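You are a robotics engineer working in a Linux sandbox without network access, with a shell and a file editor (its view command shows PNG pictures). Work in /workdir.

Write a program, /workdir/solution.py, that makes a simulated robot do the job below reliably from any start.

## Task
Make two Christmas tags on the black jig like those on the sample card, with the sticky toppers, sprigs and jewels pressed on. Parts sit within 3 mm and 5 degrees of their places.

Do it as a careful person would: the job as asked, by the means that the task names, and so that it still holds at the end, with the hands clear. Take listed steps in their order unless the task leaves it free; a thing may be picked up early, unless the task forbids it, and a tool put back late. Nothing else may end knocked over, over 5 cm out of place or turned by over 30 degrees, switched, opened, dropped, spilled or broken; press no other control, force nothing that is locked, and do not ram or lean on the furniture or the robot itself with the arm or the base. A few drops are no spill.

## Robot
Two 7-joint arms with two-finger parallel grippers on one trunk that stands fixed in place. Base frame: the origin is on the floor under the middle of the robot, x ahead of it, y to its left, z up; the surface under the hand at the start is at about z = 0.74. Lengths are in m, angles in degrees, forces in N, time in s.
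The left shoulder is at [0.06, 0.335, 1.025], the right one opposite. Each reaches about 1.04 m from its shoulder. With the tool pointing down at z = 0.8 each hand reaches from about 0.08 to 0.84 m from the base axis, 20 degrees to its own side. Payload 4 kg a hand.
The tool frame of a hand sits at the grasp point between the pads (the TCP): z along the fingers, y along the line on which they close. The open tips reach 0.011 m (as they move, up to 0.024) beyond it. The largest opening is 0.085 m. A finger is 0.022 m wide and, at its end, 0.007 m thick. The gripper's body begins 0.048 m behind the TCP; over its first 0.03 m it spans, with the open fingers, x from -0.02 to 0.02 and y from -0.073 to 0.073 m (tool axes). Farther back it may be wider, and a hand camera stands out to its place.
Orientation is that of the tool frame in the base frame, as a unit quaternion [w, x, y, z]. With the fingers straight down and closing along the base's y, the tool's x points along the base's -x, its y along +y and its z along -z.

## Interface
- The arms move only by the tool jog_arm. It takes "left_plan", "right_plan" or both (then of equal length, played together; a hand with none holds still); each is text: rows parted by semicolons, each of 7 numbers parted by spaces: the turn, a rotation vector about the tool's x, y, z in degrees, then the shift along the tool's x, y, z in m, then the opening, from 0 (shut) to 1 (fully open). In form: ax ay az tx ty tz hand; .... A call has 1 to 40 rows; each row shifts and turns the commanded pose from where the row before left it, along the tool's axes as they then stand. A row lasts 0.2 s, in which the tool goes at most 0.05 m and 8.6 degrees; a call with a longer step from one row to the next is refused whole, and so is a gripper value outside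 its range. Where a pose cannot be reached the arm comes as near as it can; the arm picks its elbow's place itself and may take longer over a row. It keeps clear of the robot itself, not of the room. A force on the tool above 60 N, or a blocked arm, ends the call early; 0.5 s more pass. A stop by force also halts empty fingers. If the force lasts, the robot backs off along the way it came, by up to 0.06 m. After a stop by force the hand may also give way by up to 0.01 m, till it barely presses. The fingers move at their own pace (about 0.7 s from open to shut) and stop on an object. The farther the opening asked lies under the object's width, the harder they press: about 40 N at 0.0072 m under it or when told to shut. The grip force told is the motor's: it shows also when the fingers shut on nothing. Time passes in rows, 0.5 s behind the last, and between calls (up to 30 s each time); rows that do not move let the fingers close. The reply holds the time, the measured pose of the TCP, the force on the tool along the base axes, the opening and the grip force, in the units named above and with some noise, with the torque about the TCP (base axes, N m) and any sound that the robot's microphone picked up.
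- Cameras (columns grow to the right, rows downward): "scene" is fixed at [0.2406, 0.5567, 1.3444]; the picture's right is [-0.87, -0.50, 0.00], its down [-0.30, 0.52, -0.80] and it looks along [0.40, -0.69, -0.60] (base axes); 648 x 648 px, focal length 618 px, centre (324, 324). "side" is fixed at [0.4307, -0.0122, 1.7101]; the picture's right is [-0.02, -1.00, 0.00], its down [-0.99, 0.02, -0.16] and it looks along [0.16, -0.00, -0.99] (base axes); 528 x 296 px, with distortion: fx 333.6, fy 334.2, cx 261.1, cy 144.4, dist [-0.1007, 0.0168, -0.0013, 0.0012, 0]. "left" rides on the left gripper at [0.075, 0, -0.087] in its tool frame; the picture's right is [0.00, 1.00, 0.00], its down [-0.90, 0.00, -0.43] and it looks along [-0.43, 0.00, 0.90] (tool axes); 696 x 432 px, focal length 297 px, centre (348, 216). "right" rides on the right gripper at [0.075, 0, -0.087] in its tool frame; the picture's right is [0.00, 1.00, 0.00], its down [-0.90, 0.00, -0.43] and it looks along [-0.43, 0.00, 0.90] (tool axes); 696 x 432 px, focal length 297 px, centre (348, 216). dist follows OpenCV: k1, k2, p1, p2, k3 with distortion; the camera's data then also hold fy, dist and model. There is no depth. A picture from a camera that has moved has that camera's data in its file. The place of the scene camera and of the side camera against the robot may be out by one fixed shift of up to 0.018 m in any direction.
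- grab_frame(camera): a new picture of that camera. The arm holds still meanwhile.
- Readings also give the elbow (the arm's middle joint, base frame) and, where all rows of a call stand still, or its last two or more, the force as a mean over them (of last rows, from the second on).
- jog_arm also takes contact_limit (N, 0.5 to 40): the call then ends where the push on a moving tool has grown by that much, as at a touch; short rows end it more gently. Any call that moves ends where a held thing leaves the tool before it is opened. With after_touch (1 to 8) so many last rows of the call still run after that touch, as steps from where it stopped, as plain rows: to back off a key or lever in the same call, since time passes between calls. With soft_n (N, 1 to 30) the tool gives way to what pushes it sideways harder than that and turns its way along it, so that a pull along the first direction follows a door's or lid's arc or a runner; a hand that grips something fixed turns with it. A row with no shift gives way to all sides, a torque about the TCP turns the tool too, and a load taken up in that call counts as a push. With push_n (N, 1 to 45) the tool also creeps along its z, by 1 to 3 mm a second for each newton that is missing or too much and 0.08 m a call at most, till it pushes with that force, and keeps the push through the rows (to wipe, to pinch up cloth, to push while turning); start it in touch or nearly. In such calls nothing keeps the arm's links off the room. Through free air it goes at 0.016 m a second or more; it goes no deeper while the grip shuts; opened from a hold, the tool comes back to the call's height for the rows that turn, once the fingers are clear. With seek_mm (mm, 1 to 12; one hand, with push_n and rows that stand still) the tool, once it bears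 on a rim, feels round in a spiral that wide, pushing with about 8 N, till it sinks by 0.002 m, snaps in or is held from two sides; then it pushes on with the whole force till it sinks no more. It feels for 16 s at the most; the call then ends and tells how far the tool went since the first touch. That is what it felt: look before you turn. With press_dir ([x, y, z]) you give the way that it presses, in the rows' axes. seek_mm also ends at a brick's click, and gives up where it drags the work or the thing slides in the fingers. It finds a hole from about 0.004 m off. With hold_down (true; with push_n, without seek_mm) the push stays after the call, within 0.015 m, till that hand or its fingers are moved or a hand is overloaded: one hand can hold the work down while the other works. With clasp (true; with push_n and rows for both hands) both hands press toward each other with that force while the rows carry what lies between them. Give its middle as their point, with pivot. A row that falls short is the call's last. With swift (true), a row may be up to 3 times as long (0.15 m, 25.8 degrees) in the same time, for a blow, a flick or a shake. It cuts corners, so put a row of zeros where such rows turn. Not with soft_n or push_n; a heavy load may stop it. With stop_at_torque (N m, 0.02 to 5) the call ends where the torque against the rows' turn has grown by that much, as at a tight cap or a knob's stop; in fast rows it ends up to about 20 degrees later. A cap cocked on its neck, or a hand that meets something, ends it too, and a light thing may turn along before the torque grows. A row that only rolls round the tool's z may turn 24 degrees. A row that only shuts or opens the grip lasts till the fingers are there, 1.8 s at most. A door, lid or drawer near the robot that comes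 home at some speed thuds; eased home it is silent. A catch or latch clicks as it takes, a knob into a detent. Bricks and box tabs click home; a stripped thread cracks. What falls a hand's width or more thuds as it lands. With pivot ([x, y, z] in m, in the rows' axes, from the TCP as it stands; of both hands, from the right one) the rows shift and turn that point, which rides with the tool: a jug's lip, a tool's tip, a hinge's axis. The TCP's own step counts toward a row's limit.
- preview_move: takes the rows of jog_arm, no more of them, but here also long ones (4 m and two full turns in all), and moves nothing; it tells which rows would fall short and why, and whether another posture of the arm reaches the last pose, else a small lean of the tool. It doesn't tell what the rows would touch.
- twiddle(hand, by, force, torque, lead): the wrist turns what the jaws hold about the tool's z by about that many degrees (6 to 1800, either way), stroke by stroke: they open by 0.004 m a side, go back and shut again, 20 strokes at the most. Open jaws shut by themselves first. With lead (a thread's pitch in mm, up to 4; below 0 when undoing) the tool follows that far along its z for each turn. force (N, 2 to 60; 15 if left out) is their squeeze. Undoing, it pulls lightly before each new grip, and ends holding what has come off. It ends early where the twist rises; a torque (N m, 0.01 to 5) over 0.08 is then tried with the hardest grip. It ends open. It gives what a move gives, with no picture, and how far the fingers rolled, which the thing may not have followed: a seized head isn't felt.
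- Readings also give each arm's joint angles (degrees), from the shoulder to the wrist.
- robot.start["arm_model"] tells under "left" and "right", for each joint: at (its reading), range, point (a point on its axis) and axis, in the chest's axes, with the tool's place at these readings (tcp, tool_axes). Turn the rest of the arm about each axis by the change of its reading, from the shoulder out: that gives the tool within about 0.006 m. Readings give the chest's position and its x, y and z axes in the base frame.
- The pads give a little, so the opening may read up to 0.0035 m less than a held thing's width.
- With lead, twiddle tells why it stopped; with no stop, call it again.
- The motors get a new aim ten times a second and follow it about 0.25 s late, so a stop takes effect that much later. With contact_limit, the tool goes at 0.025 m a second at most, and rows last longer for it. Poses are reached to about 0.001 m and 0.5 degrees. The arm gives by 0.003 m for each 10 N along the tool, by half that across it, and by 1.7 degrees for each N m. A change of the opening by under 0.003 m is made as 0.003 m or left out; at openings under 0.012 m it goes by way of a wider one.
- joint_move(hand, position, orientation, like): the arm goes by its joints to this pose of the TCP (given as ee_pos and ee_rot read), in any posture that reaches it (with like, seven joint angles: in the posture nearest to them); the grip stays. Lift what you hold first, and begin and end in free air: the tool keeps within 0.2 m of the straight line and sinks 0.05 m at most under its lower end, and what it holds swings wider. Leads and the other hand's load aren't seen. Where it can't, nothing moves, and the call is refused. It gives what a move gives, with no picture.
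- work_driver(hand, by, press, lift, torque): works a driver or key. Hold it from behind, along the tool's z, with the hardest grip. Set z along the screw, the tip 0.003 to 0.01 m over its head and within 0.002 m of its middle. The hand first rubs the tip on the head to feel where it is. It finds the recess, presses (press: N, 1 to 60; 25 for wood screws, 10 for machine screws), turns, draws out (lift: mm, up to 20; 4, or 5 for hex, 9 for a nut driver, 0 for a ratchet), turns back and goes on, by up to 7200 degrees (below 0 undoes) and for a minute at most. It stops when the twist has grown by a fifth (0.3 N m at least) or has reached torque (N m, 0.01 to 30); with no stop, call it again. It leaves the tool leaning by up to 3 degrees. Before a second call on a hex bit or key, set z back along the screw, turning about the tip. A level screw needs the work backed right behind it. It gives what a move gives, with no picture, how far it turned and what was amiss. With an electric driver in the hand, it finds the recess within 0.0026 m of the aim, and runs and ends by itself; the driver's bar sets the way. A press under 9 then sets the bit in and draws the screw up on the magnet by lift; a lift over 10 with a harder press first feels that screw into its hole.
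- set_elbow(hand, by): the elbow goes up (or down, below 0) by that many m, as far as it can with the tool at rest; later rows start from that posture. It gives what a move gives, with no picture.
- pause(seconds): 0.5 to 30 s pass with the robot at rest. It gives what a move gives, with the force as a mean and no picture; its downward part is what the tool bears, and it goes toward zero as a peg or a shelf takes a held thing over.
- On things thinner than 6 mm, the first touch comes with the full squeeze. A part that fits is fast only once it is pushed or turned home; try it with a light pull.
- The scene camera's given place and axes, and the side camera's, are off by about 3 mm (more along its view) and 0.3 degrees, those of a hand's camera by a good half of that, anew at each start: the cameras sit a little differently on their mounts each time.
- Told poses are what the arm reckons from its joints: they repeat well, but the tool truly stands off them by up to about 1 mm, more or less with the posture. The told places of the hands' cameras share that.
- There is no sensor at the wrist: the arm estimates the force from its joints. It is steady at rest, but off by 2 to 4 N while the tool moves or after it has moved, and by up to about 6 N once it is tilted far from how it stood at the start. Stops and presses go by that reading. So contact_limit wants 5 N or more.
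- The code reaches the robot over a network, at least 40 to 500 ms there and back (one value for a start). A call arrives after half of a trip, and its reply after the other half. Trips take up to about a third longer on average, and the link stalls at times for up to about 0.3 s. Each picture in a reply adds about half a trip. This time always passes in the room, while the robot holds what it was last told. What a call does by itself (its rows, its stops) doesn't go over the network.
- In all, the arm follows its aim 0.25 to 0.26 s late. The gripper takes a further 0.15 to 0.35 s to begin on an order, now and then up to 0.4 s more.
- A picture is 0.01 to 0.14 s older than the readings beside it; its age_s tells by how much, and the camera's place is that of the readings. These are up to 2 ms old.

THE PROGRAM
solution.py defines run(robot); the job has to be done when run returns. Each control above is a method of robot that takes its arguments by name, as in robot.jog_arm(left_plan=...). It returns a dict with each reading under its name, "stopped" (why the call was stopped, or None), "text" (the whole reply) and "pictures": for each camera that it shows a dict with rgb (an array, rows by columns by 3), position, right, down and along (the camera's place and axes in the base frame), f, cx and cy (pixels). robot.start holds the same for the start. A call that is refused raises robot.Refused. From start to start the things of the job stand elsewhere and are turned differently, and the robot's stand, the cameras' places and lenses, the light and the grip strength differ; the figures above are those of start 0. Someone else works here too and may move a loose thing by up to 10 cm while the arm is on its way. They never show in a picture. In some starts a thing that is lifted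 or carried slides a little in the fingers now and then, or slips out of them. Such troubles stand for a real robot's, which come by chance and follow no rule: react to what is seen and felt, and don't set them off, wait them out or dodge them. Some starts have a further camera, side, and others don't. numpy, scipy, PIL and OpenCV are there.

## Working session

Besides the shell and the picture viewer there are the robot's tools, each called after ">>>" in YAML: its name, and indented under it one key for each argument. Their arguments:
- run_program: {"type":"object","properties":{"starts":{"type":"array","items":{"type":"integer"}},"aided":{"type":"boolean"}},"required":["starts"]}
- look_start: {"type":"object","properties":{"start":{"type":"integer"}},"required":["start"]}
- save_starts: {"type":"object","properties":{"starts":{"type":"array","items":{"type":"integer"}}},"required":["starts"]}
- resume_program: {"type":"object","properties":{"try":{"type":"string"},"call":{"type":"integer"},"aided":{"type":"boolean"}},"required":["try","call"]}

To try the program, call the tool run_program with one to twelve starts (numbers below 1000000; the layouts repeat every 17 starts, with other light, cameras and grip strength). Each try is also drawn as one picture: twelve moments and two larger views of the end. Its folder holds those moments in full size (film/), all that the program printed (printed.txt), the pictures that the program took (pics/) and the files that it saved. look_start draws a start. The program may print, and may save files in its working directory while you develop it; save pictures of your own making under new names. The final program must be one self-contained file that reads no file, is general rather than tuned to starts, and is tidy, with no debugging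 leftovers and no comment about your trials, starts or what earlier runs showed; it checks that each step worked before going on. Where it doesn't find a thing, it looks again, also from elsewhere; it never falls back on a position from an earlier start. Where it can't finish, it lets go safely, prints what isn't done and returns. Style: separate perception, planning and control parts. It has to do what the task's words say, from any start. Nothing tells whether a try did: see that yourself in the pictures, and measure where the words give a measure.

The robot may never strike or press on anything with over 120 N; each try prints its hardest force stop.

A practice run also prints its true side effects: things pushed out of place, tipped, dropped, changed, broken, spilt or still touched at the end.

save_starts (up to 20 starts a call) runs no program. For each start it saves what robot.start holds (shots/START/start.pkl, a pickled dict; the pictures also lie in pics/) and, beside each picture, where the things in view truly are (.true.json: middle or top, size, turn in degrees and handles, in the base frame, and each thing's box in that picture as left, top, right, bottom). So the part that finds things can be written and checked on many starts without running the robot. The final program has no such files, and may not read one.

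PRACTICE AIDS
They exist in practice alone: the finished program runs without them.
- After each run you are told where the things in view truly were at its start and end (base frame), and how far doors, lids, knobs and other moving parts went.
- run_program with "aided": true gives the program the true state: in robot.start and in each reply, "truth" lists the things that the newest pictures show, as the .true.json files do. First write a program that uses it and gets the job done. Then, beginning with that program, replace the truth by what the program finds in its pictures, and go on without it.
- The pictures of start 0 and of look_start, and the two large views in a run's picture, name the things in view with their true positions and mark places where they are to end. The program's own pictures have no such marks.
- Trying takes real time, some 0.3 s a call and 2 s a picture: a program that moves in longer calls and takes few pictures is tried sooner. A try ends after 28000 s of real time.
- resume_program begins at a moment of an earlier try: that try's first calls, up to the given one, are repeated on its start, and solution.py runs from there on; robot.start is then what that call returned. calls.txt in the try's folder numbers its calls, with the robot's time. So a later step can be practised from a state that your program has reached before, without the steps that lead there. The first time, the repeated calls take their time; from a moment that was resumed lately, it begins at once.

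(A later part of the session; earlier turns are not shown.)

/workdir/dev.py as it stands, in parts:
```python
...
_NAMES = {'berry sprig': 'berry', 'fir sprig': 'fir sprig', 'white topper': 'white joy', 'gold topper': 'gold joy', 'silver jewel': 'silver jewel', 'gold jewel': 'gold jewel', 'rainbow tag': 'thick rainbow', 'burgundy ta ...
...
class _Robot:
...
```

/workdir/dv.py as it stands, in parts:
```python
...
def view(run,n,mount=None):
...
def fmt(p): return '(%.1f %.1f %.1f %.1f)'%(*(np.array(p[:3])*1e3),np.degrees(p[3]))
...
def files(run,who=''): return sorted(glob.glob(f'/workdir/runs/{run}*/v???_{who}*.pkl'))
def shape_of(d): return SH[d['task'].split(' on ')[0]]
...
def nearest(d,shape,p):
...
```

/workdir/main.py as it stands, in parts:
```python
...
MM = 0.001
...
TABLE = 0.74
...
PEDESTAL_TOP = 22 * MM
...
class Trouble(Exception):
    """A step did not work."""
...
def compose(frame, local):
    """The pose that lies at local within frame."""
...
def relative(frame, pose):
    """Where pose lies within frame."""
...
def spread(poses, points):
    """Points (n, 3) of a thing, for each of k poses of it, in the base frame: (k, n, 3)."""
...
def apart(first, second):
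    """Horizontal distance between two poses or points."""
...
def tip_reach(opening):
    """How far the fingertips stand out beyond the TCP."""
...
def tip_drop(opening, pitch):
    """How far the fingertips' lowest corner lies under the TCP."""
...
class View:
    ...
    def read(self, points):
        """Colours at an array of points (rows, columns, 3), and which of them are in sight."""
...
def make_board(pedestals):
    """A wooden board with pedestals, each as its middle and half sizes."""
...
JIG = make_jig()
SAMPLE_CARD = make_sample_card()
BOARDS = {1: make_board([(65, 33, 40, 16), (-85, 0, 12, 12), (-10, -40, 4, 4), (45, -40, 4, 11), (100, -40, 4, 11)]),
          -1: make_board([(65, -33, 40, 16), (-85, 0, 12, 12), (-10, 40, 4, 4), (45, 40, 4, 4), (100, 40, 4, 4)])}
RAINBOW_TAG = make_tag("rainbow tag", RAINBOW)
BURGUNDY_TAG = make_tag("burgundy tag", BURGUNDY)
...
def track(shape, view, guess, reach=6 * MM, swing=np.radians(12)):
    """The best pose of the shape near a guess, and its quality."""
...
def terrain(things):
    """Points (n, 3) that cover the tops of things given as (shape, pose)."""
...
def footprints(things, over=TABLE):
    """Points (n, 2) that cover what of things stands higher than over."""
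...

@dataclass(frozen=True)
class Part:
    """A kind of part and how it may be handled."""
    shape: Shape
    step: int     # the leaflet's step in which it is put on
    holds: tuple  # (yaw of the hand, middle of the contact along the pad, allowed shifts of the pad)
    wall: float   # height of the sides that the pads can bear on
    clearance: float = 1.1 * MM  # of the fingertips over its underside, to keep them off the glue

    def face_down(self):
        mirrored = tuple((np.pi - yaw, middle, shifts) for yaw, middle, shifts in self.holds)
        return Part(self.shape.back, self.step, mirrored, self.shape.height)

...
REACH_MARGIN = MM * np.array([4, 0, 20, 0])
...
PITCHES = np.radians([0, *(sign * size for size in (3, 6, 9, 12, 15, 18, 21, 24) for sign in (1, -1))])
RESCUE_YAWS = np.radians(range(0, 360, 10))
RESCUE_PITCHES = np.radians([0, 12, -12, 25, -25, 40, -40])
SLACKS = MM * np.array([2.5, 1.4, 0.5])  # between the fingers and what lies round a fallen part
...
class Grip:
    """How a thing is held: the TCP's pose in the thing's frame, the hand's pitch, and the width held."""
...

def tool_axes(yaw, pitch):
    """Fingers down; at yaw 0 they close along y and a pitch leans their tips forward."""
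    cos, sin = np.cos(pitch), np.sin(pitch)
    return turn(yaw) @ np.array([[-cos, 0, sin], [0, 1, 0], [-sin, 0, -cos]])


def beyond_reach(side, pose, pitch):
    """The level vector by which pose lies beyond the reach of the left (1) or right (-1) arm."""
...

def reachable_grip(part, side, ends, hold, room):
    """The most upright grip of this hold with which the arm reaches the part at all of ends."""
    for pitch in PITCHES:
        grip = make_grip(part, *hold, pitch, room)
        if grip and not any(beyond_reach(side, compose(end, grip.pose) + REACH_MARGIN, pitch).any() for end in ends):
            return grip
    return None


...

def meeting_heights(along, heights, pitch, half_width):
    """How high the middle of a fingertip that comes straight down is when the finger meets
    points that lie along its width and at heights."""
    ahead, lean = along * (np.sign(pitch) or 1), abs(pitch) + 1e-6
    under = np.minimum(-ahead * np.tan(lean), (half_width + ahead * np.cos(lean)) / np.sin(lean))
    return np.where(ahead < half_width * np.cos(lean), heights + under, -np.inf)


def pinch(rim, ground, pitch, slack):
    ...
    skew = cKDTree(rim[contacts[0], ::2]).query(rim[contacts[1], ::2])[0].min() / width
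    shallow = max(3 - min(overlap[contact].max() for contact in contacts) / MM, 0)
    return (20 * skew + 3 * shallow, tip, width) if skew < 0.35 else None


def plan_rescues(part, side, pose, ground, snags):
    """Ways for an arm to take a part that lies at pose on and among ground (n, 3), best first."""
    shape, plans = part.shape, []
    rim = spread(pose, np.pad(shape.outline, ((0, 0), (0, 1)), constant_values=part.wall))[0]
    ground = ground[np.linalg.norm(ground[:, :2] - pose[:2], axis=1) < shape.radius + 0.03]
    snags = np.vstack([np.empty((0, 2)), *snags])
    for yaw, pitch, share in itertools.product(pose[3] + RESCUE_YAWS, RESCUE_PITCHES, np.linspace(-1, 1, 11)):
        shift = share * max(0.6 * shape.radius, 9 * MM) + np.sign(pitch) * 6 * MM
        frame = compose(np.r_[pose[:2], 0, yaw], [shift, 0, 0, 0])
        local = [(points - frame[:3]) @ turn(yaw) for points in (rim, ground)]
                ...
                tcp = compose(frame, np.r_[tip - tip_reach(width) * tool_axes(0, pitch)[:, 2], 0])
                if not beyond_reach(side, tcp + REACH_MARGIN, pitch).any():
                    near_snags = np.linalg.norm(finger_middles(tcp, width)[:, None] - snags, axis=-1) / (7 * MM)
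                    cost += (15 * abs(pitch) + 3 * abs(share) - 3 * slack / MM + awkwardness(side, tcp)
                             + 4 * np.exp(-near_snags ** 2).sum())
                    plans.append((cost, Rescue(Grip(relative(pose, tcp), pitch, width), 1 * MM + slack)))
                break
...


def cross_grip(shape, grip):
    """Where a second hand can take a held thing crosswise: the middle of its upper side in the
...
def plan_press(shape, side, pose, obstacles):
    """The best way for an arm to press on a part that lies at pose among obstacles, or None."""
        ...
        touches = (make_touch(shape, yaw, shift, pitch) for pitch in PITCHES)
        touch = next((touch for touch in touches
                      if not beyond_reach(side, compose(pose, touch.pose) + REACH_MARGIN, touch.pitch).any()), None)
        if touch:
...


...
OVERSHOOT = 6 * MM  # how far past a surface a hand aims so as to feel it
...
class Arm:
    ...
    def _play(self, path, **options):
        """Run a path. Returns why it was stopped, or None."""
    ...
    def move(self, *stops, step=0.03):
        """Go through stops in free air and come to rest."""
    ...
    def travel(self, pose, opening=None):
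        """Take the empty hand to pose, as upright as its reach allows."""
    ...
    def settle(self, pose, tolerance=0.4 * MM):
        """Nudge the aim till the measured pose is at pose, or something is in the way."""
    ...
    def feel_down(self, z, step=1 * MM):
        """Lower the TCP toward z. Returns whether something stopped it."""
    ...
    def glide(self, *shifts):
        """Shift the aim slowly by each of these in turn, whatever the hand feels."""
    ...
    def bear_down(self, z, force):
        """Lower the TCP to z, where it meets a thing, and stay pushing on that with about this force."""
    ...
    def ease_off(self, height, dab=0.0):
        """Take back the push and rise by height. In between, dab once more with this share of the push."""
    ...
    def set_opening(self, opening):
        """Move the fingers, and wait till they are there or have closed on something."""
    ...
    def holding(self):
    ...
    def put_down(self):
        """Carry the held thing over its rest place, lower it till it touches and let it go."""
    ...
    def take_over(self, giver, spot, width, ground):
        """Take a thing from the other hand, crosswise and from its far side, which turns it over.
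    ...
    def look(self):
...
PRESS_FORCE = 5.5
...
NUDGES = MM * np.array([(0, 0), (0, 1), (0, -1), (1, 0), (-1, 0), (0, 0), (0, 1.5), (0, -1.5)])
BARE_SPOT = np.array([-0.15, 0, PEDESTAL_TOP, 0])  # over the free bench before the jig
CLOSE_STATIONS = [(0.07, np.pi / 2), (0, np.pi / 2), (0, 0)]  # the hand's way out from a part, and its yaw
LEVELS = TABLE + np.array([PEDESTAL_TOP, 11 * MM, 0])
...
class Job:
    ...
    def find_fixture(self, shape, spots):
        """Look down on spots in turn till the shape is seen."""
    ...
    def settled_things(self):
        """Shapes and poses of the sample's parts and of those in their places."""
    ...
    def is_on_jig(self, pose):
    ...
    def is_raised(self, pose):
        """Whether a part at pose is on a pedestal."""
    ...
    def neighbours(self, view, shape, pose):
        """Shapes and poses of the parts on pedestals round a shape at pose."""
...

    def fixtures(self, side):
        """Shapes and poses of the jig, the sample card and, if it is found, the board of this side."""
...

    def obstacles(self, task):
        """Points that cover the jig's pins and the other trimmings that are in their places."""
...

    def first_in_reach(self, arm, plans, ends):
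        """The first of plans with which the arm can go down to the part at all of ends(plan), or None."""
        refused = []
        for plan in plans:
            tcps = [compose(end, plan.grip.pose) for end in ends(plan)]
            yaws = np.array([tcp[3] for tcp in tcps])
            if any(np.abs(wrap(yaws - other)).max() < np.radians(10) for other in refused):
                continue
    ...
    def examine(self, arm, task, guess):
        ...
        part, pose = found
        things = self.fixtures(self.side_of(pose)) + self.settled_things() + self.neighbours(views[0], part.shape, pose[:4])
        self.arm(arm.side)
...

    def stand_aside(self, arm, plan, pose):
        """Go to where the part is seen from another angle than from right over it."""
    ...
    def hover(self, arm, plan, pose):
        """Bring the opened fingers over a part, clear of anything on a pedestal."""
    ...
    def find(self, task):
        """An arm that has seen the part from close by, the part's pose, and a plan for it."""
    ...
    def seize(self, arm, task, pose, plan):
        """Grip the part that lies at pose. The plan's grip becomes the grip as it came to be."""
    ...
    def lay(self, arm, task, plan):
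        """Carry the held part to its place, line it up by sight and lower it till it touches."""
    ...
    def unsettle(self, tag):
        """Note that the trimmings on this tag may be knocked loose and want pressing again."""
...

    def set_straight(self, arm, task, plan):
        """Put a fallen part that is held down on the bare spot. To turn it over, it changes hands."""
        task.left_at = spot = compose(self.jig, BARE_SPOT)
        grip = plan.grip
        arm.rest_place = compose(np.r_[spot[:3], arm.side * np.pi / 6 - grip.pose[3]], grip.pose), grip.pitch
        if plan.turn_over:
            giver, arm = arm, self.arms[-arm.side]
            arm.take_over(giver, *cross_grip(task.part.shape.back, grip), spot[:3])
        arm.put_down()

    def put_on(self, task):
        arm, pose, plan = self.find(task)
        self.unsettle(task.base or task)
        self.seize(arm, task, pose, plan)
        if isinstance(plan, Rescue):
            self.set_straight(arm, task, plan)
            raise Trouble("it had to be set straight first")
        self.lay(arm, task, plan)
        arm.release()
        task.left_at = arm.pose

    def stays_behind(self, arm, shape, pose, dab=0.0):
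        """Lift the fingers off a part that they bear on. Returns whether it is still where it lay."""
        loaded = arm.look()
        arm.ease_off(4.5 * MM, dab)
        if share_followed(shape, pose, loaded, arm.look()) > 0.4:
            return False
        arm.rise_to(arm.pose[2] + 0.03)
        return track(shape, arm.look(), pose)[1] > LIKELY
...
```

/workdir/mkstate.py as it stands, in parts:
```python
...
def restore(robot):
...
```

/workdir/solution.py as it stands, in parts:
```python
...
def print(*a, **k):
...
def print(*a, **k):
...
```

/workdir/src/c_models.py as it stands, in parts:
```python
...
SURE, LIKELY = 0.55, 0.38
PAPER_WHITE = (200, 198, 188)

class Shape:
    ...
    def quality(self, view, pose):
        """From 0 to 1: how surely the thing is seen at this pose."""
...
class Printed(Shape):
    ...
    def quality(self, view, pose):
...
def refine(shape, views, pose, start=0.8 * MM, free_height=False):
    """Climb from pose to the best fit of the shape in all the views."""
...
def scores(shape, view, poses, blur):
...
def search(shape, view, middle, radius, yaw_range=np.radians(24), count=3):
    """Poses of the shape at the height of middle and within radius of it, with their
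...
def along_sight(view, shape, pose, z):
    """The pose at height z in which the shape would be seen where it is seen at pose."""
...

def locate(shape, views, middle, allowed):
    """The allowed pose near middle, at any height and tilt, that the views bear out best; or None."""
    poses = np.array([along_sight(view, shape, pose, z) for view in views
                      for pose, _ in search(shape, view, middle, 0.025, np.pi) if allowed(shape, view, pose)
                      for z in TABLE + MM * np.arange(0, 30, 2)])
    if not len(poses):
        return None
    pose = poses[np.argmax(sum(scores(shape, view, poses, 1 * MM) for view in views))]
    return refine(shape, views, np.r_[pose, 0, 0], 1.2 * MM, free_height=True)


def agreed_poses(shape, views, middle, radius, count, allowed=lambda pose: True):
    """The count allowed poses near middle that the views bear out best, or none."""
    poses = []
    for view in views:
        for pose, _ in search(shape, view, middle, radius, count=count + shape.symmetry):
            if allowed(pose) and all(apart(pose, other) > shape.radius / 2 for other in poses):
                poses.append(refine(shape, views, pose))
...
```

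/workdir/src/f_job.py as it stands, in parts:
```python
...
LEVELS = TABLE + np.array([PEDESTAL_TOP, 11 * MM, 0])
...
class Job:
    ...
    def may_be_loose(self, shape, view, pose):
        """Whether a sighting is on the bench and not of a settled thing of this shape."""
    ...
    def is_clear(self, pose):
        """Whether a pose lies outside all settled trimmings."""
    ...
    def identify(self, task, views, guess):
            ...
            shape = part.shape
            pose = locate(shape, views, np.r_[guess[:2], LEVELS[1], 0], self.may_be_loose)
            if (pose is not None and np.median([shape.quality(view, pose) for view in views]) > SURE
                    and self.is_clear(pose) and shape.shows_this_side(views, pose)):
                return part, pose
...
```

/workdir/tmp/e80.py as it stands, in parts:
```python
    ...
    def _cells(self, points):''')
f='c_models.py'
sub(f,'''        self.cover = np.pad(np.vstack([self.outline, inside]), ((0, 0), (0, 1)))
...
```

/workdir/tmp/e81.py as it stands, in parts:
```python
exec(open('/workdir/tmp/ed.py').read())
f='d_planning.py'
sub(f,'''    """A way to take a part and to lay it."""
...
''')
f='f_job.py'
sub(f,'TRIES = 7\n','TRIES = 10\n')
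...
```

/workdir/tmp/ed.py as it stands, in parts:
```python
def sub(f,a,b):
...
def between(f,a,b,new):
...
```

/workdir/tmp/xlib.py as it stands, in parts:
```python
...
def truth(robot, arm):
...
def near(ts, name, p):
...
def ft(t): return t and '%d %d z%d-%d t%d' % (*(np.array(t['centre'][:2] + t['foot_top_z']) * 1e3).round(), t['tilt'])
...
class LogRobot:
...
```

```bash
cd /workdir && awk '$1>=119 && $1<=125 || $1>=151 && $1<=156 || $1>=86 && $1<=95' runs/066_start27/log.txt | cut -c1-170; cat tmp/xlib.py; cat mkstate.py; cat tmp/savelib.py; cat tmp/x42.py
```

```text
86 230.6 right 9 - [-122.8, 10.1, 158.4] [0.7182, -0.1115, 0.8003] F [1.5, 1.1, 1.9] w 0.0642 0.0 
87 232.0 right 3 G [0.0, 0.0, 10.4] [0.7184, -0.1116, 0.7899] F [0.8, 0.2, 2.1] w 0.0642 0.0 
88 233.0 right 1 G [0.4, 1.6, 0.0] [0.7178, -0.1102, 0.79] F [0.5, -0.8, 1.3] w 0.0642 0.0 
89 238.7 right 23 G [0.0, 0.0, 22.2] [0.7175, -0.1101, 0.7712] F [-0.1, -0.9, 3.3] w 0.0642 1.0 stopped in row 23 (right hand): the force on the tool changed by as much a
90 240.3 right 1 - [0.0, 0.0, 0.0] [0.7184, -0.1102, 0.7737] F [1.3, -1.4, 3.6] w 0.0551 17.5 
91 245.1 right 20 - [295.0, 83.6, -15.7] [0.4565, 0.0552, 0.7875] F [-0.2, -0.3, 1.6] w 0.0551 16.9 
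92 246.1 right 1 G [0.2, -0.2, 0.6] [0.4565, 0.0552, 0.7866] F [-0.6, -0.2, 2.1] w 0.0551 17.4 
93 250.6 right 17 G [0.0, 0.0, 33.0] [0.4566, 0.0551, 0.76] F [1.1, -0.5, 1.2] w 0.0551 16.8 stopped in row 17 (right hand): the force on the tool changed by as much as w
94 252.1 right 1 - [0.0, 0.0, 0.0] [0.4566, 0.0551, 0.76] F [1.1, -0.3, 0.5] w 0.0589 0.1 
95 254.1 right 6 - [-0.0, -0.0, -64.6] [0.4564, 0.0552, 0.8241] F [-1.2, 1.6, 0.2] w 0.0589 0.2 
120 327.1 right 19 - [265.5, 368.9, 198.6] [0.4254, 0.0746, 0.8014] F [1.8, 1.2, 2.3] w 0.065 0.2 
121 329.2 right 6 G [0.0, 0.0, 21.4] [0.425, 0.0749, 0.7791] F [1.0, -0.8, 2.6] w 0.065 0.0 
122 335.4 right 28 G [0.0, 0.0, 27.2] [0.4254, 0.0748, 0.7575] F [1.2, -0.5, 3.2] w 0.065 0.1 stopped in row 27 (right hand): the force on the tool changed by as much as 
123 337.6 right 1 - [0.0, 0.0, 0.0] [0.4263, 0.0761, 0.7609] F [0.0, -1.2, 6.4] w 0.0543 1.2 
124 339.4 right 1 - [0.0, 0.0, 0.0] [0.4264, 0.0761, 0.7606] F [1.1, -0.6, 0.3] w 0.065 0.1 
125 341.4 right 6 - [0.0, 0.0, -67.1] [0.4254, 0.0745, 0.8246] F [0.4, 0.4, 1.6] w 0.065 0.0 
151 417.4 right 6 G [0.0, 0.0, 21.1] [0.4073, 0.0915, 0.7795] F [-0.7, -1.0, 2.9] w 0.065 0.1 
152 418.5 right 1 G [-0.1, 1.2, 0.0] [0.4079, 0.0924, 0.78] F [0.0, -1.1, 2.0] w 0.065 0.0 
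153 424.7 right 29 G [0.0, 0.0, 28.0] [0.4083, 0.0931, 0.7575] F [-0.6, 0.1, 3.5] w 0.065 0.1 stopped in row 27 (right hand): the force on the tool changed by as much as 
154 426.6 right 1 - [0.0, 0.0, 0.0] [0.4082, 0.0938, 0.7621] F [-1.1, -0.6, 2.6] w 0.0505 0.5 stopped in row 1 (right hand): the held thing left the tool; the commanded p
155 427.7 right 1 - [0.0, 0.0, 0.0] [0.4082, 0.0934, 0.7614] F [-1.4, -0.6, 1.7] w 0.0536 0.1 
156 429.2 right 1 - [0.0, 0.0, 0.0] [0.4082, 0.0934, 0.7614] F [-1.0, -0.4, 0.9] w 0.0657 0.1 

def _f(p): return '(%.1f %.1f %.1f %.1f)' % (*(np.array(p[:3]) * 1e3), np.degrees(wrap(p[3])))
def mkarm(robot, side, h=0.0):
    robot.start.update(robot.pause(seconds=0.5)) if isinstance(robot.start, dict) else None
    arm = Arm(robot, side); arm.set_height(h); return arm
def truth(robot, arm):
    return robot.grab_frame(camera=arm.name)['truth']
def near(ts, name, p):
    c = [t for t in ts if name in t['name']]
    return min(c, key=lambda t: apart(t['centre'], p)) if c else None
def ft(t): return t and '%d %d z%d-%d t%d' % (*(np.array(t['centre'][:2] + t['foot_top_z']) * 1e3).round(), t['tilt'])
def go(arm, p, tol=.0006):
    for i in range(4):
        a = arm._stance(arm.aim)[0]; e = p - arm.pose; e[3] = wrap(e[3])
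        if abs(e[:3]).max() < tol: break
        arm._play(arm._path([(a + e, 0)] * 2, .004))
class LogRobot:
    def __init__(s, r): s._r = r; s.start = r.start; s.Refused = r.Refused; s.n = 0
    def __getattr__(s, k):
        f = getattr(s._r, k)
        def g(**a):
            r = f(**a); s.n += 1
            h = 'left' if 'left_plan' in a else 'right'
            if k == 'jog_arm':
                rows = a[h + '_plan'].split(';'); tot = np.array([[float(x) for x in row.split()] for row in rows]).sum(0)[3:6] * 1e3
                with open('log.txt', 'a') as o: print(s.n, r['clock'], h, len(rows), [x for x in a if 'plan' not in x], tot.round(1).tolist(), r[h + '_ee_pos'], 'F', r[h + '_wrist_force'], 'w', r[h + '_grip_width'], r[h + '_grip_force'], (r['stopped'] or '')[:90], [v for kk, v in r.items() if 'reach' in kk or 'sound' in kk or 'hear' in kk], file=o)
            return r
        return g
"""print code that rebuilds the Job after prepare, from a run's dev.txt and tasks.pkl"""
import sys,re,pickle,numpy as np
run=sys.argv[1]; txt=open(f'/workdir/runs/{run}/dev.txt').read()
num=lambda s:[float(x) for x in s.split()]
cal={m[1]:(float(m[2]),num(m[3]),num(m[4])) for m in re.finditer(r'calib (\w+) h (\S+) mount \[(.*?)\] gains \[(.*?)\]',txt)}
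jig=num(re.findall(r'calib .* jig \((.*?)\)',txt)[-1]); card=num(re.search(r'sample card \((.*?)\)',txt)[1])
tasks=[(n,np.round(p,5).tolist()) for n,p,_ in pickle.load(open(f'/workdir/runs/{run}/tasks.pkl','rb'))]
print(f'''
def restore(robot):
    job = Job(robot); P = lambda p: np.r_[np.array(p[:3]) * MM, np.radians(p[3])]
    job.jig, job.card = P({jig}), P({card})
    for arm in job.arms.values():
        h, mount, gains = {cal}[arm.name]
        arm.set_height(h * MM); arm.mount_error = np.array(mount) * MM; arm.gains = np.array(gains); arm.opening = min(arm.width, MAX_OPENING)
    parts = {{p.shape.name: p for p in TAGS + sum(TRIMMINGS.values(), [])}}
    for name, place in {tasks}:
        part = parts[name.split(' on ')[0]]
        if ' on ' in name: job.tasks.append(Task(part, base, np.array(place), compose(base.sample, place)))
        else:
            base = Task(part, None, np.array(place), compose(job.card, SAMPLE_TAGS[part.shape])); job.tasks.append(base)
    return job
''')
import pickle
def save(robot, arm, name):
    r = robot.grab_frame(camera=arm.name); picture = dict(r['pictures'][arm.name]); picture['position'] = np.array(picture['position']) - arm.height_error * UP
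    picture['rgb'] = cv2.imencode('.png', picture['rgb'])[1]; save.n += 1
    pickle.dump(dict(picture=picture, tool=arm.tool, width=arm.width, mount=arm.mount_error, gains=arm.gains, truth=r['truth'], who=name, task=name, side=arm.side), open('v%03d_%s.pkl' % (save.n, name), 'wb'))
    return r['truth']
save.n = 0
def flip_down(job, task, place):
    """place: x, y, z of the ground, yaw of the hand"""
    A, pose, plan = job.find(task); job.seize(A, task, pose, plan); B = job.arms[-A.side]; shape, grip = task.part.shape, plan.grip
    outline = shape.outline @ turn(grip.pose[3])[:2, :2]; across = outline[np.abs(outline[:, 1]) < 3 * MM, 0]
    local = turn(grip.pose[3]) @ [(across.max() + across.min()) / 2, 0, 2 * MM if isinstance(shape, Jewel) else 3 * MM] - grip.pose[:3]
    B.take_over(A, local @ tool_axes(grip.pose[3], grip.pitch), np.ptp(across))
    print(task, 'pitch %.0f' % np.degrees(grip.pitch), 'taken w %.1f of %.1f' % (B.width * 1e3, np.ptp(across) * 1e3))
    tcp = np.r_[place[:2], place[2] + tip_drop(B.width, CORNER_PITCH), place[3]]
    B.put_down(tcp, CORNER_PITCH); B.release(); B.rise_to(.85)
    t = near(save(job.robot, B, 'down'), _NAMES[shape.name], tcp); print('   ', t['centre'], t['tilt'])
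_NAMES = {'berry sprig': 'berry', 'fir sprig': 'fir sprig', 'white topper': 'white joy', 'gold topper': 'gold joy', 'silver jewel': 'silver jewel', 'gold jewel': 'gold jewel'}
def run(robot):
    robot = LogRobot(robot); robot.start.update(robot.pause(seconds=0.5)); job = restore(robot)
    for t in job.tasks:
        if t.base is None: t.pose = job.target(t); t.laid = True
    j = job.jig; done = set()
    spots = {'gold topper': (-.12, -.05), 'white topper': (-.12, .05), 'berry sprig': (-.18, .06), 'fir sprig': (-.18, -.06), 'gold jewel': (-.18, -.012), 'silver jewel': (-.18, .018)}
    for name, (x, y) in spots.items():
        task = next(t for t in job.tasks if t.part.shape.name == name)
        try: flip_down(job, task, np.r_[j[0] + x, j[1] + y, TABLE, 0])
        except Trouble as e: print(name, e); job.let_go(task)
    for side in (1, -1):
        arm = job.arm(side)
        for x, y, z, yaw in ((-.15, 0, .11, 0), (-.15, 0, .15, 90), (-.13, .05 * side, .07, 0), (-.17, 0, .07, 90), (-.18, .06 * side, .07, 90)):
            arm.travel(np.r_[j[0] + x, j[1] + y, TABLE + z, np.radians(yaw) * side], MAX_OPENING); save(robot, arm, 'backs')
```

```bash
cd /workdir && cat > tmp/x43.py <<'E'
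def run(robot):
    robot = LogRobot(robot); robot.start.update(robot.pause(seconds=0.5)); job = restore(robot)
    arm = job.arm(-1); pose = np.array([.425, .075, TABLE, np.radians(-32)])
    for name, press, under, pitch in (('hover.3', -.3, 4.5, 0), ('hover.3', -.3, 2, 0), ('hover.8', -.8, 2, 0), ('touch', .3, 2, 0), ('press', 4, 2, 0), ('press', 10, 2, 0), ('press', 4, 4.5, 0), ('pitch', .3, 2, 10)):
        arm.travel(np.r_[pose[:2], TABLE + .06, pose[3]], .065)
        t = near(truth(robot, arm), 'thick burg', pose); pose = np.r_[t['centre'][:2], TABLE, np.radians(t['yaw'] + 90)]
        pose = track(BURGUNDY_TAG, arm.look(), pose)[0]
        p = np.radians(pitch); arm.opening = .061
        arm.move((pose + [0, 0, tip_drop(.061, p) + .005, 0], p)); arm.settle(pose + [0, 0, tip_drop(.061, p) + .004, 0])
        arm.feel_down(TABLE); z0 = arm.pose[2]; f0 = arm.upward_force
        ext = (tip_reach(.0575) - tip_reach(.061))
        if press < 0: arm.glide([0, 0, .003, 0]); arm.settle(np.r_[pose[:2], z0 + ext - press * MM, pose[3]], .2 * MM)
        else: arm.glide([0, 0, ext + (press - 1) * -.0006, 0])
        z1 = arm.pose[2]
        arm.set_opening(.058 - under * MM); arm._play([arm.aim] * 2)
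        s = '%s %s under %s: z touch %.1f before %.1f after %.1f F %.1f w %.1f grip %.1f' % (name, press, under, (z0 - TABLE) * 1e3, (z1 - TABLE) * 1e3, (arm.pose[2] - TABLE) * 1e3, arm.upward_force - f0, arm.width * 1e3, arm.reading['right_grip_force'])
        arm.glide([0, 0, .012, 0]); arm._play([arm.aim] * 3)
        print(s, '| lifted w %.1f grip %.1f' % (arm.width * 1e3, arm.reading['right_grip_force']), ft(near(truth(robot, arm), 'thick burg', pose)))
        if arm.holding(): arm.feel_down(TABLE)
        arm.set_opening(.066)
E
(cat main.py tmp/xlib.py tmp/savelib.py; ./py mkstate.py 066_start27; cat tmp/x43.py) > solution.py
```

```text
(no output)
```

>>> resume_program:
  try: "066_start27"
  call: 95
  aided: true

```text
start 27: the program ran to its end; ended at 439 s after 137 calls; force stops 0; side effects: none; picture: runs/067_start27/film.png
truly, at the start (base frame, m): thick rainbow tag middle [0.739, 0.29, 0.763], turned -90.0 degrees; white joy topper middle [0.589, 0.258, 0.765], turned -90.0 degrees; fir sprig middle [0.774, 0.218, 0.765], turned -90.0 degrees; berry sprig middle [0.719, 0.217, 0.765], turned -90.0 degrees; silver jewel middle [0.664, 0.217, 0.765], turned -90.0 degrees; thick burgundy tag middle [0.713, -0.172, 0.763], turned -99.0 degrees; gold joy topper middle [0.57, -0.117, 0.765], turned -99.0 degrees; gold jewel middle [0.759, -0.105, 0.765], turned -99.0 degrees; gold jewel middle [0.705, -0.097, 0.765], turned -99.0 degrees; gold jewel middle [0.65, -0.088, 0.765], turned -99.0 degrees; red album page middle [0.559, 0.43, 0.757], turned -90.0 degrees; gold album cover middle [0.645, 0.43, 0.757], turned -90.0 degrees; page rest middle [0.645, 0.43, 0.748], turned -90.0 degrees; type holder middle [0.605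, -0.43, 0.748], turned -90.0 degrees; rainbow trimmings board middle [0.674, 0.257, 0.751], turned -90.0 degrees; blue album page middle [0.731, 0.43, 0.757], turned -90.0 degrees
truly, at the end (base frame, m): thick rainbow tag middle [0.739, 0.29, 0.763], turned -90.0 degrees; white joy topper middle [0.589, 0.258, 0.765], turned -90.0 degrees; fir sprig middle [0.774, 0.218, 0.765], turned -90.0 degrees; berry sprig middle [0.719, 0.217, 0.765], turned -90.0 degrees; silver jewel middle [0.664, 0.217, 0.765], turned -90.0 degrees; thick burgundy tag middle [0.431, 0.086, 0.741], turned -122.0 degrees; gold joy topper middle [0.571, -0.116, 0.765], turned -98.0 degrees; gold jewel middle [0.759, -0.101, 0.765], turned -98.0 degrees; gold jewel middle [0.705, -0.093, 0.765], turned -98.0 degrees; gold jewel middle [0.65, -0.086, 0.765], turned -98.0 degrees; red album page middle [0.559, 0.43, 0.757], turned -90.0 degrees; rainbow trimmings board middle [0.674, 0.257, 0.751], turned -90.0 degrees; sample card middle [0.735, 0.075, 0.745], turned -90.0 degrees; burgundy trimmings board middle [0.655, -0.127, 0.751], turned -98.0 degrees; gold album cover middle [0.645, 0.43, 0.757], turned -90.0 degrees; page rest middle [0.645, 0.43, 0.748], turned -90.0 degrees
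hover.3 -0.3 under 4.5: z touch 18.9 before 20.4 after 22.1 F 2.8 w 54.0 grip 0.4 | lifted w 54.0 grip 0.0 425 75 z740-742 t0
hover.3 -0.3 under 2: z touch 18.8 before 20.0 after 21.4 F 2.1 w 55.9 grip 0.3 | lifted w 55.9 grip 0.0 425 76 z740-742 t0
hover.8 -0.8 under 2: z touch 18.7 before 20.4 after 21.1 F 3.1 w 56.2 grip 1.0 | lifted w 55.9 grip 0.0 424 76 z740-742 t0
touch 0.3 under 2: z touch 18.8 before 19.8 after 21.7 F 2.5 w 55.9 grip 0.1 | lifted w 55.5 grip 0.1 425 77 z740-742 t0
press 4 under 2: z touch 18.7 before 18.6 after 20.9 F 4.1 w 55.9 grip 3.8 | lifted w 54.7 grip 0.0 426 79 z740-742 t0
press 10 under 2: z touch 18.8 before 18.7 after 21.3 F 1.7 w 57.4 grip 0.3 | lifted w 56.6 grip 0.1 429 83 z740-742 t0
press 4 under 4.5: z touch 19.0 before 19.0 after 21.8 F 6.5 w 52.8 grip 2.5 | lifted w 52.1 grip 0.0 430 85 z740-742 t0
pitch 0.3 under 2: z touch 20.5 before 21.4 after 21.7 F -1.3 w 65.0 grip 1.9 | lifted w 57.8 grip 3.4 431 86 z752-754 t0
```

```bash
cd /workdir && tail -12 runs/067_start27/log.txt | cut -c1-150; sed -i "s/for name, press, under, pitch in .*/for name, press, under, pitch in [('pitch%d' % p, f, u, p) for p, f, u in ((10, .3, 2), (10, .3, 4.5), (10, 5, 4.5), (20, .3, 2), (20, 5, 2), (20, 5, 4.5), (20, 10, 4.5), (5, 5, 4.5), (35, 5, 4.5), (35, .3, 2))]:/; s/arm._play(\[arm.aim\] \* 2)/arm._play([arm.aim] * 4)/" tmp/x43.py; (cat main.py tmp/xlib.py tmp/savelib.py; ./py mkstate.py 066_start27; cat tmp/x43.py) > solution.py
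```

```text
123 420.3 right 1 [] [0.0, 0.0, 0.0] [0.4287, 0.0836, 0.7691] F [1.2, 0.8, -0.3] w 0.0661 0.0  []
124 422.2 right 5 [] [0.0, 0.0, -54.9] [0.4294, 0.0831, 0.824] F [0.8, 0.3, 1.4] w 0.0661 0.1  []
125 423.6 right 3 [] [-0.2, -0.3, 25.0] [0.4293, 0.0825, 0.7985] F [0.0, 1.0, 1.8] w 0.0661 0.1  []
128 426.1 right 3 [] [1.2, 2.2, 34.7] [0.4303, 0.0842, 0.7638] F [0.3, -0.2, -0.7] w 0.0608 0.0  []
129 427.2 right 1 ['contact_limit'] [0.4, 1.0, -0.1] [0.4308, 0.0853, 0.764] F [-0.2, -0.9, -0.1] w 0.0608 0.2  []
130 429.7 right 25 ['contact_limit'] [4.2, 0.0, 24.0] [0.4307, 0.0858, 0.7601] F [0.0, -1.0, 1.8] w 0.0608 0.2 stopped in row 8 (right hand): the forc
131 431.0 right 2 [] [-0.2, 0.0, -1.3] [0.431, 0.0859, 0.761] F [-0.2, -0.7, 0.4] w 0.0608 0.0  []
132 432.2 right 1 [] [0.0, 0.0, 0.0] [0.431, 0.0858, 0.7613] F [-0.6, -0.6, 1.4] w 0.0578 30.0  []
133 433.2 right 2 [] [0.0, 0.0, 0.0] [0.431, 0.0858, 0.7613] F [-0.5, -0.5, 0.5] w 0.065 1.9 stopped in row 2 (right hand): the held thing left the to
134 436.0 right 10 [] [-2.0, -0.0, -11.8] [0.4307, 0.0864, 0.7734] F [1.2, 0.0, 0.2] w 0.0578 3.4  []
135 437.5 right 3 [] [0.0, 0.0, 0.0] [0.4307, 0.0863, 0.7732] F [1.3, 0.0, 0.1] w 0.0578 3.4  []
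137 439.3 right 1 [] [0.0, 0.0, 0.0] [0.4307, 0.0863, 0.7733] F [1.1, 0.1, 0.5] w 0.0661 0.1  []
```

>>> resume_program:
  try: "066_start27"
  call: 95
  aided: true

```text
start 27: the program ran to its end; ended at 515 s after 169 calls; force stops 0; side effects: none; picture: runs/068_start27/film.png
truly, at the start (base frame, m): thick rainbow tag middle [0.739, 0.29, 0.763], turned -90.0 degrees; white joy topper middle [0.589, 0.258, 0.765], turned -90.0 degrees; fir sprig middle [0.774, 0.218, 0.765], turned -90.0 degrees; berry sprig middle [0.719, 0.217, 0.765], turned -90.0 degrees; silver jewel middle [0.664, 0.217, 0.765], turned -90.0 degrees; thick burgundy tag middle [0.713, -0.172, 0.763], turned -99.0 degrees; gold joy topper middle [0.57, -0.117, 0.765], turned -99.0 degrees; gold jewel middle [0.759, -0.105, 0.765], turned -99.0 degrees; gold jewel middle [0.705, -0.097, 0.765], turned -99.0 degrees; gold jewel middle [0.65, -0.088, 0.765], turned -99.0 degrees; red album page middle [0.559, 0.43, 0.757], turned -90.0 degrees; gold album cover middle [0.645, 0.43, 0.757], turned -90.0 degrees; page rest middle [0.645, 0.43, 0.748], turned -90.0 degrees; type holder middle [0.605, -0.43, 0.748], turned -90.0 degrees; rainbow trimmings board middle [0.674, 0.257, 0.751], turned -90.0 degrees; blue album page middle [0.731, 0.43, 0.757], turned -90.0 degrees
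truly, at the end (base frame, m): thick rainbow tag middle [0.739, 0.29, 0.763], turned -90.0 degrees; white joy topper middle [0.589, 0.258, 0.765], turned -90.0 degrees; fir sprig middle [0.774, 0.218, 0.765], turned -90.0 degrees; berry sprig middle [0.719, 0.217, 0.765], turned -90.0 degrees; silver jewel middle [0.664, 0.217, 0.765], turned -90.0 degrees; thick burgundy tag middle [0.429, 0.077, 0.741], turned -122.0 degrees; gold joy topper middle [0.571, -0.116, 0.765], turned -98.0 degrees; gold jewel middle [0.759, -0.101, 0.765], turned -98.0 degrees; gold jewel middle [0.705, -0.093, 0.765], turned -98.0 degrees; gold jewel middle [0.65, -0.086, 0.765], turned -98.0 degrees; red album page middle [0.559, 0.43, 0.757], turned -90.0 degrees; burgundy trimmings board middle [0.655, -0.127, 0.751], turned -98.0 degrees; rainbow trimmings board middle [0.674, 0.257, 0.751], turned -90.0 degrees; sample card middle [0.735, 0.075, 0.745], turned -90.0 degrees; gold album cover middle [0.645, 0.43, 0.757], turned -90.0 degrees; letter s block middle [0.545, -0.24, 0.752], turned -85.0 degrees
pitch10 0.3 under 2: z touch 20.3 before 21.5 after 21.9 F -2.0 w 57.4 grip 2.2 | lifted w 56.2 grip 0.1 424 75 z740-742 t0
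pitch10 0.3 under 4.5: z touch 20.6 before 21.8 after 21.9 F -0.7 w 57.8 grip 18.5 | lifted w 57.8 grip 18.0 424 74 z751-753 t0
pitch10 5 under 4.5: z touch 20.5 before 20.3 after 21.3 F 4.7 w 58.1 grip 18.5 | lifted w 58.1 grip 18.4 425 74 z749-751 t0
pitch20 0.3 under 2: z touch 21.2 before 22.3 after 22.5 F -1.3 w 57.8 grip 31.0 | lifted w 57.8 grip 30.7 425 74 z753-755 t0
pitch20 5 under 2: z touch 21.3 before 21.3 after 22.4 F 3.8 w 58.1 grip 31.2 | lifted w 58.1 grip 30.9 425 74 z750-752 t0
pitch20 5 under 4.5: z touch 21.3 before 21.2 after 22.5 F 5.0 w 58.1 grip 17.1 | lifted w 58.1 grip 16.9 425 74 z750-752 t0
pitch20 10 under 4.5: z touch 21.2 before 22.1 after 22.2 F 7.3 w 57.4 grip 17.8 | lifted w 58.1 grip 18.2 425 73 z747-749 t0
pitch5 5 under 4.5: z touch 19.4 before 19.3 after 22.9 F 5.9 w 50.9 grip 4.4 | lifted w 53.6 grip 0.0 428 77 z740-742 t0
pitch35 5 under 4.5: z touch 21.7 before 21.7 after 22.4 F 3.3 w 58.1 grip 17.8 | lifted w 58.1 grip 16.7 428 76 z749-752 t0
pitch35 0.3 under 2: z touch 21.7 before 22.7 after 23.8 F 0.3 w 56.6 grip 1.6 | lifted w 55.9 grip 0.0 429 77 z740-742 t0
```

```bash
cd /workdir && cat > tmp/e82.py <<'E'
exec(open('/workdir/tmp/ed.py').read())
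between('c_models.py','def locate(','def agreed_poses(','''def locate(shape, views, middle, allowed):
    """The allowed pose near middle, at any height and tilt, that the views bear out best; or None."""
    def fit(poses):
        return sum(scores(shape, view, np.array(poses), 1 * MM) for view in views)

    starts = [along_sight(view, shape, pose, z) for view in views
              for pose, _ in search(shape, view, middle, 0.025, np.pi) if allowed(pose)
              for z in TABLE + MM * np.arange(0, 30, 2)]
    found = []
    for tilt in TILTS[:len(TILTS) if shape.symmetry == 1 else 1] if starts else []:
        poses = [np.r_[pose, tilt] for pose in starts]
        found.append(refine(shape, views, poses[np.argmax(fit(poses))], 0.03 * shape.radius + 0.8 * MM, free_height=True))
    found = [pose for pose in found if allowed(pose)]
    return found[np.argmax(fit(found))] if found else None


''')
sub('c_models.py','''PAPER_WHITE = ''','''TILTS = np.radians([(0, 0), (0, 18), (0, -18), (18, 0), (-18, 0)])  # from which a fallen thing is fitted
PAPER_WHITE = ''')
sub('f_job.py','''            pose = locate(shape, views, np.r_[guess[:2], LEVELS[1], 0], self.may_be_loose)
''','''            pose = locate(shape, views, np.r_[guess[:2], LEVELS[1], 0],
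                          lambda pose: self.may_be_loose(shape, views[0], pose[:4]) and self.is_clear(pose))
''')
sub('f_job.py','''                    and self.is_clear(pose) and shape.shows_this_side''','''                    and shape.shows_this_side''')
E
./py tmp/e82.py && ./build.sh && cat > tmp/b15.py <<'E'
from dv import *
import time
def triples(run):
    fs=files(run,'examine'); n=lambda f:int(f.split('/v')[-1][:3])
    for i in range(0,len(fs),3): yield fs[i:i+3]
if __name__=='__main__':
  for run in sys.argv[1:]:
    for fs in triples(run):
        vs=[view(None,f) for f in fs]; d=vs[-1].d; sh=shape_of(d)
        p,t=nearest(d,sh,d['tool'][0])
        if p is None or apart(p,d['tool'][0])>.025: continue
        t0=time.time(); r=locate(sh,vs,np.r_[d['tool'][0][:2],LEVELS[1],0],lambda p:True)
        print(fs[0][14:30],sh.name[:8],'true tilt',t['tilt'],r is not None and '%s tilt %.0f %.0f q %s'%(fmt(relative(p,r)),*np.degrees(r[4:]),' '.join('%.2f'%sh.quality(v,r) for v in vs)),'%.0fs'%(time.time()-t0))
E
./py tmp/b15.py 066_start27 066_start30
```

```text
066_start27/v021 burgundy true tilt 19 (0.5 0.1 -1.4 0.4) tilt -3 19 q 0.89 0.95 0.91 11s
066_start27/v030 burgundy true tilt 0 (0.2 -0.1 -1.1 -0.4) tilt -0 1 q 0.99 1.00 1.00 11s
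066_start27/v039 burgundy true tilt 0 (0.5 -0.1 -1.1 -0.2) tilt 0 0 q 1.00 0.99 1.00 11s
066_start27/v052 burgundy true tilt 0 (0.7 0.1 -1.3 -0.0) tilt -0 0 q 0.99 1.00 1.00 11s
066_start27/v061 burgundy true tilt 0 (1.0 -0.5 -1.4 0.3) tilt 1 -1 q 0.99 0.98 0.98 11s
066_start27/v073 rainbow  true tilt 19 (0.4 -2.1 0.7 -0.5) tilt -0 -17 q 0.72 0.83 0.96 11s
066_start27/v078 rainbow  true tilt 19 (0.3 -2.2 0.4 -0.5) tilt -0 -17 q 0.98 0.95 0.97 11s
066_start27/v104 rainbow  true tilt 19 (0.4 -2.2 0.8 -0.5) tilt -0 -17 q 0.70 0.95 0.95 11s
066_start27/v109 rainbow  true tilt 19 (0.4 -1.9 0.3 -0.6) tilt -0 -17 q 0.98 0.92 0.97 11s
066_start30/v021 burgundy true tilt 12 (0.2 -1.1 -1.2 0.1) tilt 1 -11 q 0.87 0.86 0.82 11s
066_start30/v038 burgundy true tilt 12 (0.0 -1.2 -1.3 0.1) tilt 1 -10 q 0.89 0.89 0.84 11s
066_start30/v058 rainbow  true tilt 20 (0.7 -0.1 0.5 0.3) tilt -1 17 q 0.99 0.96 0.97 11s
066_start30/v063 rainbow  true tilt 20 (0.4 -0.0 -0.1 0.3) tilt -2 16 q 0.91 0.96 0.95 11s
066_start30/v091 rainbow  true tilt 20 (0.6 -0.0 0.6 0.3) tilt -2 17 q 0.99 0.95 0.98 11s
066_start30/v096 rainbow  true tilt 20 (0.6 0.1 -0.1 0.3) tilt -2 16 q 0.91 0.95 0.95 11s
```

```bash
cd /workdir && cat > tmp/e83.py <<'E'
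exec(open('/workdir/tmp/ed.py').read())
f='d_planning.py'
between(f,'''@dataclass
class Rescue(Transfer):''','def tool_axes(','''@dataclass
class Rescue(Transfer):
    """A way to take a fallen part as it lies, so as to put it down where it can be taken well."""
    spot: np.ndarray = None
    turn_over: bool = False


class Drag(Transfer):
    """A way to put the shut fingertips on a fallen tag, so as to draw it out of a corner."""


''')
sub(f,'''    shallow = max(3 - min(overlap[contact].max() for contact in contacts) / MM, 0)
    return (20 * skew + 3 * shallow, tip, width) if skew < 0.35 else None
''','''    shallow = max(3 - min(overlap[contact].max() for contact in contacts) / MM, 0)
    rides_up = shallow > 0.3 and pitch == 0  # only a pad's corner gets low enough for so thin an edge
    return None if rides_up or skew > 0.45 else (20 * skew + 3 * shallow, tip, width)
''')
sub(f,'''def plan_rescues(part, side, pose, ground, snags):
    """Ways for an arm to take a part that lies at pose on and among ground (n, 3), best first."""
    shape, plans = part.shape, []
    rim = spread(pose, np.pad(shape.outline, ((0, 0), (0, 1)), constant_values=part.wall))[0]
    ground = ground[np.linalg.norm(ground[:, :2] - pose[:2], axis=1) < shape.radius + 0.03]
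    snags = np.vstack([np.empty((0, 2)), *snags])
    for yaw, pitch, share in itertools.product(pose[3] + RESCUE_YAWS, RESCUE_PITCHES, np.linspace(-1, 1, 11)):
        shift = share * max(0.6 * shape.radius, 9 * MM) + np.sign(pitch) * 6 * MM
''','''def plan_rescues(part, side, pose, spot, ground, snags):
    """Ways for an arm to take a part that lies at pose, on and among ground (n, 3), to spot; best first."""
    shape, plans = part.shape, []
    ground = ground[np.linalg.norm(ground[:, :2] - pose[:2], axis=1) < shape.radius + 0.03]
    rim = spread(pose, np.pad(shape.outline, ((0, 0), (0, 1)), constant_values=part.wall))[0]
    rim[:, 2] -= height_over(shape, pose, ground)
    snags = np.vstack([np.empty((0, 2)), *snags])
    yaws = pose[3] + np.radians(range(0, 360, 180 if shape.is_large else 10))
    shares = np.linspace(-1, 1, 45 if shape.is_large else 15)
    for yaw, pitch, share in itertools.product(yaws, RESCUE_PITCHES, shares):
        shift = share * (0.9 * shape.radius + 4 * MM) + np.sign(pitch) * 6 * MM
''')
sub(f,'''                if not beyond_reach(side, tcp + REACH_MARGIN, pitch).any():
''','''                grip = Grip(relative(pose, tcp), pitch, width)
                if reaches(side, (pose, spot), grip):
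''')
sub(f,'''Rescue(Grip(relative(pose, tcp), pitch, width), 1 * MM + slack)))''','''Rescue(grip, 1 * MM + slack, spot=spot)))''')
sub(f,'''+ 3 * abs(share) -''','''+ 5 * abs(share) -''')
sub(f,'''RESCUE_YAWS = np.radians(range(0, 360, 10))
''','')
sub(f,'''def reachable_grip(''','''def reaches(side, ends, grip):
    """Whether the arm reaches a thing, with this grip, at all of the poses ends."""
    return not any(beyond_reach(side, compose(end, grip.pose) + REACH_MARGIN, grip.pitch).any() for end in ends)


def reachable_grip(''')
sub(f,'''grip and not any(beyond_reach(side, compose(end, grip.pose) + REACH_MARGIN, pitch).any() for end in ends):''','''grip and reaches(side, ends, grip):''')
sub(f,'''        touch = next((touch for touch in touches
                      if not beyond_reach(side, compose(pose, touch.pose) + REACH_MARGIN, touch.pitch).any()), None)''','''        touch = next((touch for touch in touches if reaches(side, [pose], touch)), None)''')
sub(f,'''def meeting_heights(''','''def height_over(shape, pose, ground):
    """By how much a shape that is seen at pose seems to float over what bears it."""
    underside = spread(pose, shape.relief * [1, 1, 0])[0]
    distances, nearest = cKDTree(underside[:, :2]).query(ground[:, :2])
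    gaps = np.r_[(underside[nearest, 2] - ground[:, 2])[distances < 1.5 * MM], underside[:, 2] - TABLE]
    return min(gaps[np.abs(gaps) < 2.5 * MM], default=0)


def meeting_heights(''')
sub('c_models.py','''BOARDS = {1: make_board([(65, 33, 40, 16), (-85''','''BOARDS = {1: make_board([(*TAG_BLOCKS[1], 40, 16), (-85''')
sub('c_models.py','''make_board([(65, -33, 40, 16), (-85''','''make_board([(*TAG_BLOCKS[-1], 40, 16), (-85''')
sub('c_models.py','''BOARDS = {''','''TAG_BLOCKS = {1: (65, 33), -1: (65, -33)}
BOARDS = {''')
f='f_job.py'
between(f,'    def fixtures(self, side):','    def obstacles(','''    def find_board(self, side):
        spots = [compose(self.jig, [x, side * y, 0, 0])[:2] for x, y in ((0.02, 0.19), (-0.04, 0.25), (0.08, 0.25))]
        return self.find_fixture(BOARDS[side], spots)

''')
between(f,'''        things = self.fixtures(''','    def stand_aside(','''        board = self.find_board(arm.side)
        things = [(JIG, self.jig), (SAMPLE_CARD, self.card), (BOARDS[arm.side], board),
                  *self.settled_things(), *self.neighbours(views[0], part.shape, pose[:4])]
        plan = self.plan_fallen(self.arm(arm.side), task, part, pose, board, things)
        return plan and (pose[:4], plan)

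    def plan_fallen(self, arm, task, part, pose, board, things):
        """A transfer for a part that lies well. Else a rescue: of a trimming to the bare spot, and
        of a tag to its block, as its edges are too thin for a good grip on flat ground."""
        level = np.hypot(*pose[4:]) < np.radians(5)
        if level and part is task.part and (task.base or self.is_raised(pose) or self.is_on_jig(pose)):
            plan = self.plan(arm, task, pose[:4], things)
            if plan:
                return plan
        if task.base:
            spot = compose(self.jig, [*BARE_SPOT, pose[3]])
        else:
            spot = compose(board, [*MM * np.array(TAG_BLOCKS[arm.side]), PEDESTAL_TOP + 8 * MM, 0])
        plans = plan_rescues(part, arm.side, pose, spot, terrain(things), task.snags)
        plan = self.first_in_reach(arm, plans, lambda plan: (pose, spot))
        if task.base is None and (plan is None or len(task.snags) > 1):
            touch = plan_press(part.shape, arm.side, pose[:4], footprints(things, pose[2]))
            return touch and Drag(touch, 0)
        return plan and replace(plan, turn_over=level and part is not task.part and plan.grip.pitch == 0)

''')
sub(f,'BARE_SPOT = np.array([-0.15, 0, PEDESTAL_TOP, 0])','BARE_SPOT = [-0.15, 0, PEDESTAL_TOP]')
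between(f,'    def set_straight(','        self.lay(arm, task, plan)','''    def set_straight(self, arm, task, plan):
        """Put a fallen part that is held down on its spot. To turn it over, it changes hands."""
        arm.rest_place, task.left_at = (compose(plan.spot, plan.grip.pose), plan.grip.pitch), plan.spot
        if plan.turn_over:
            giver, arm = arm, self.arms[-arm.side]
            arm.take_over(giver, *cross_grip(task.part.shape.back, plan.grip), plan.spot[:3])
        arm.put_down()

    def drag(self, arm, task, pose, plan):
        """Draw a fallen tag toward the robot by its top."""
        self.hover(arm, plan, pose)
        task.left_at, task.snags = pose + DRAG, ()
        arm.feel_down(compose(pose, plan.grip.pose)[2] - OVERSHOOT, step=2 * MM)
        arm.bear_down(arm.pose[2], PRESS_FORCE)
        arm.shift(DRAG, 4 * MM, force=15)
        arm.ease_off(0.01)

    def put_on(self, task):
        arm, pose, plan = self.find(task)
        self.unsettle(task.base or task)
        if isinstance(plan, Drag):
            self.drag(arm, task, pose, plan)
            raise Trouble("it had to be drawn out first")
        self.seize(arm, task, pose, plan)
        if isinstance(plan, Rescue):
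            self.set_straight(arm, task, plan)
            raise Trouble("it had to be set straight first")
''')
sub(f,'''CLOSE_STATIONS = ''','''DRAG = np.array([-0.055, 0, 0, 0])
CLOSE_STATIONS = ''')
sub(f,'''        refused = []
        for plan in plans:
            tcps = [compose(end, plan.grip.pose) for end in ends(plan)]
            yaws = np.array([tcp[3] for tcp in tcps])
''','''        refused = []
        for plan in plans:
            tcps = [compose(end, plan.grip.pose) for end in ends(plan)]
            yaws = np.array([plan.grip.pitch] + [tcp[3] for tcp in tcps])
''')
E
./py tmp/e83.py && cat dev.py tmp/drop.py > tmp/devdrop.py && ./build.sh && cat > tmp/x44.py <<'E'
def run(robot):
    robot = _Robot(robot); robot.start.update(robot.pause(seconds=0.5)); job = restore(robot); job.prepare = lambda: None
    ts = robot.grab_frame(camera='scene')['truth']
    job.tasks = [t for t in job.tasks if t.base is None]
    for t in job.tasks:
        c = [k for k in ts if _NAMES[t.part.shape.name] in k['name']][0]; t.left_at = np.r_[c['centre'], 0]; t.failures = 3
    job.run()
E
(cat main.py dev.py; ./py mkstate.py 066_start30; cat tmp/x44.py) > solution.py; tail -3 runs/066_start30/calls.txt
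```

```text
330 1016.0 s grab_frame
331 1023.8 s jog_arm
332 1026.2 s jog_arm
```

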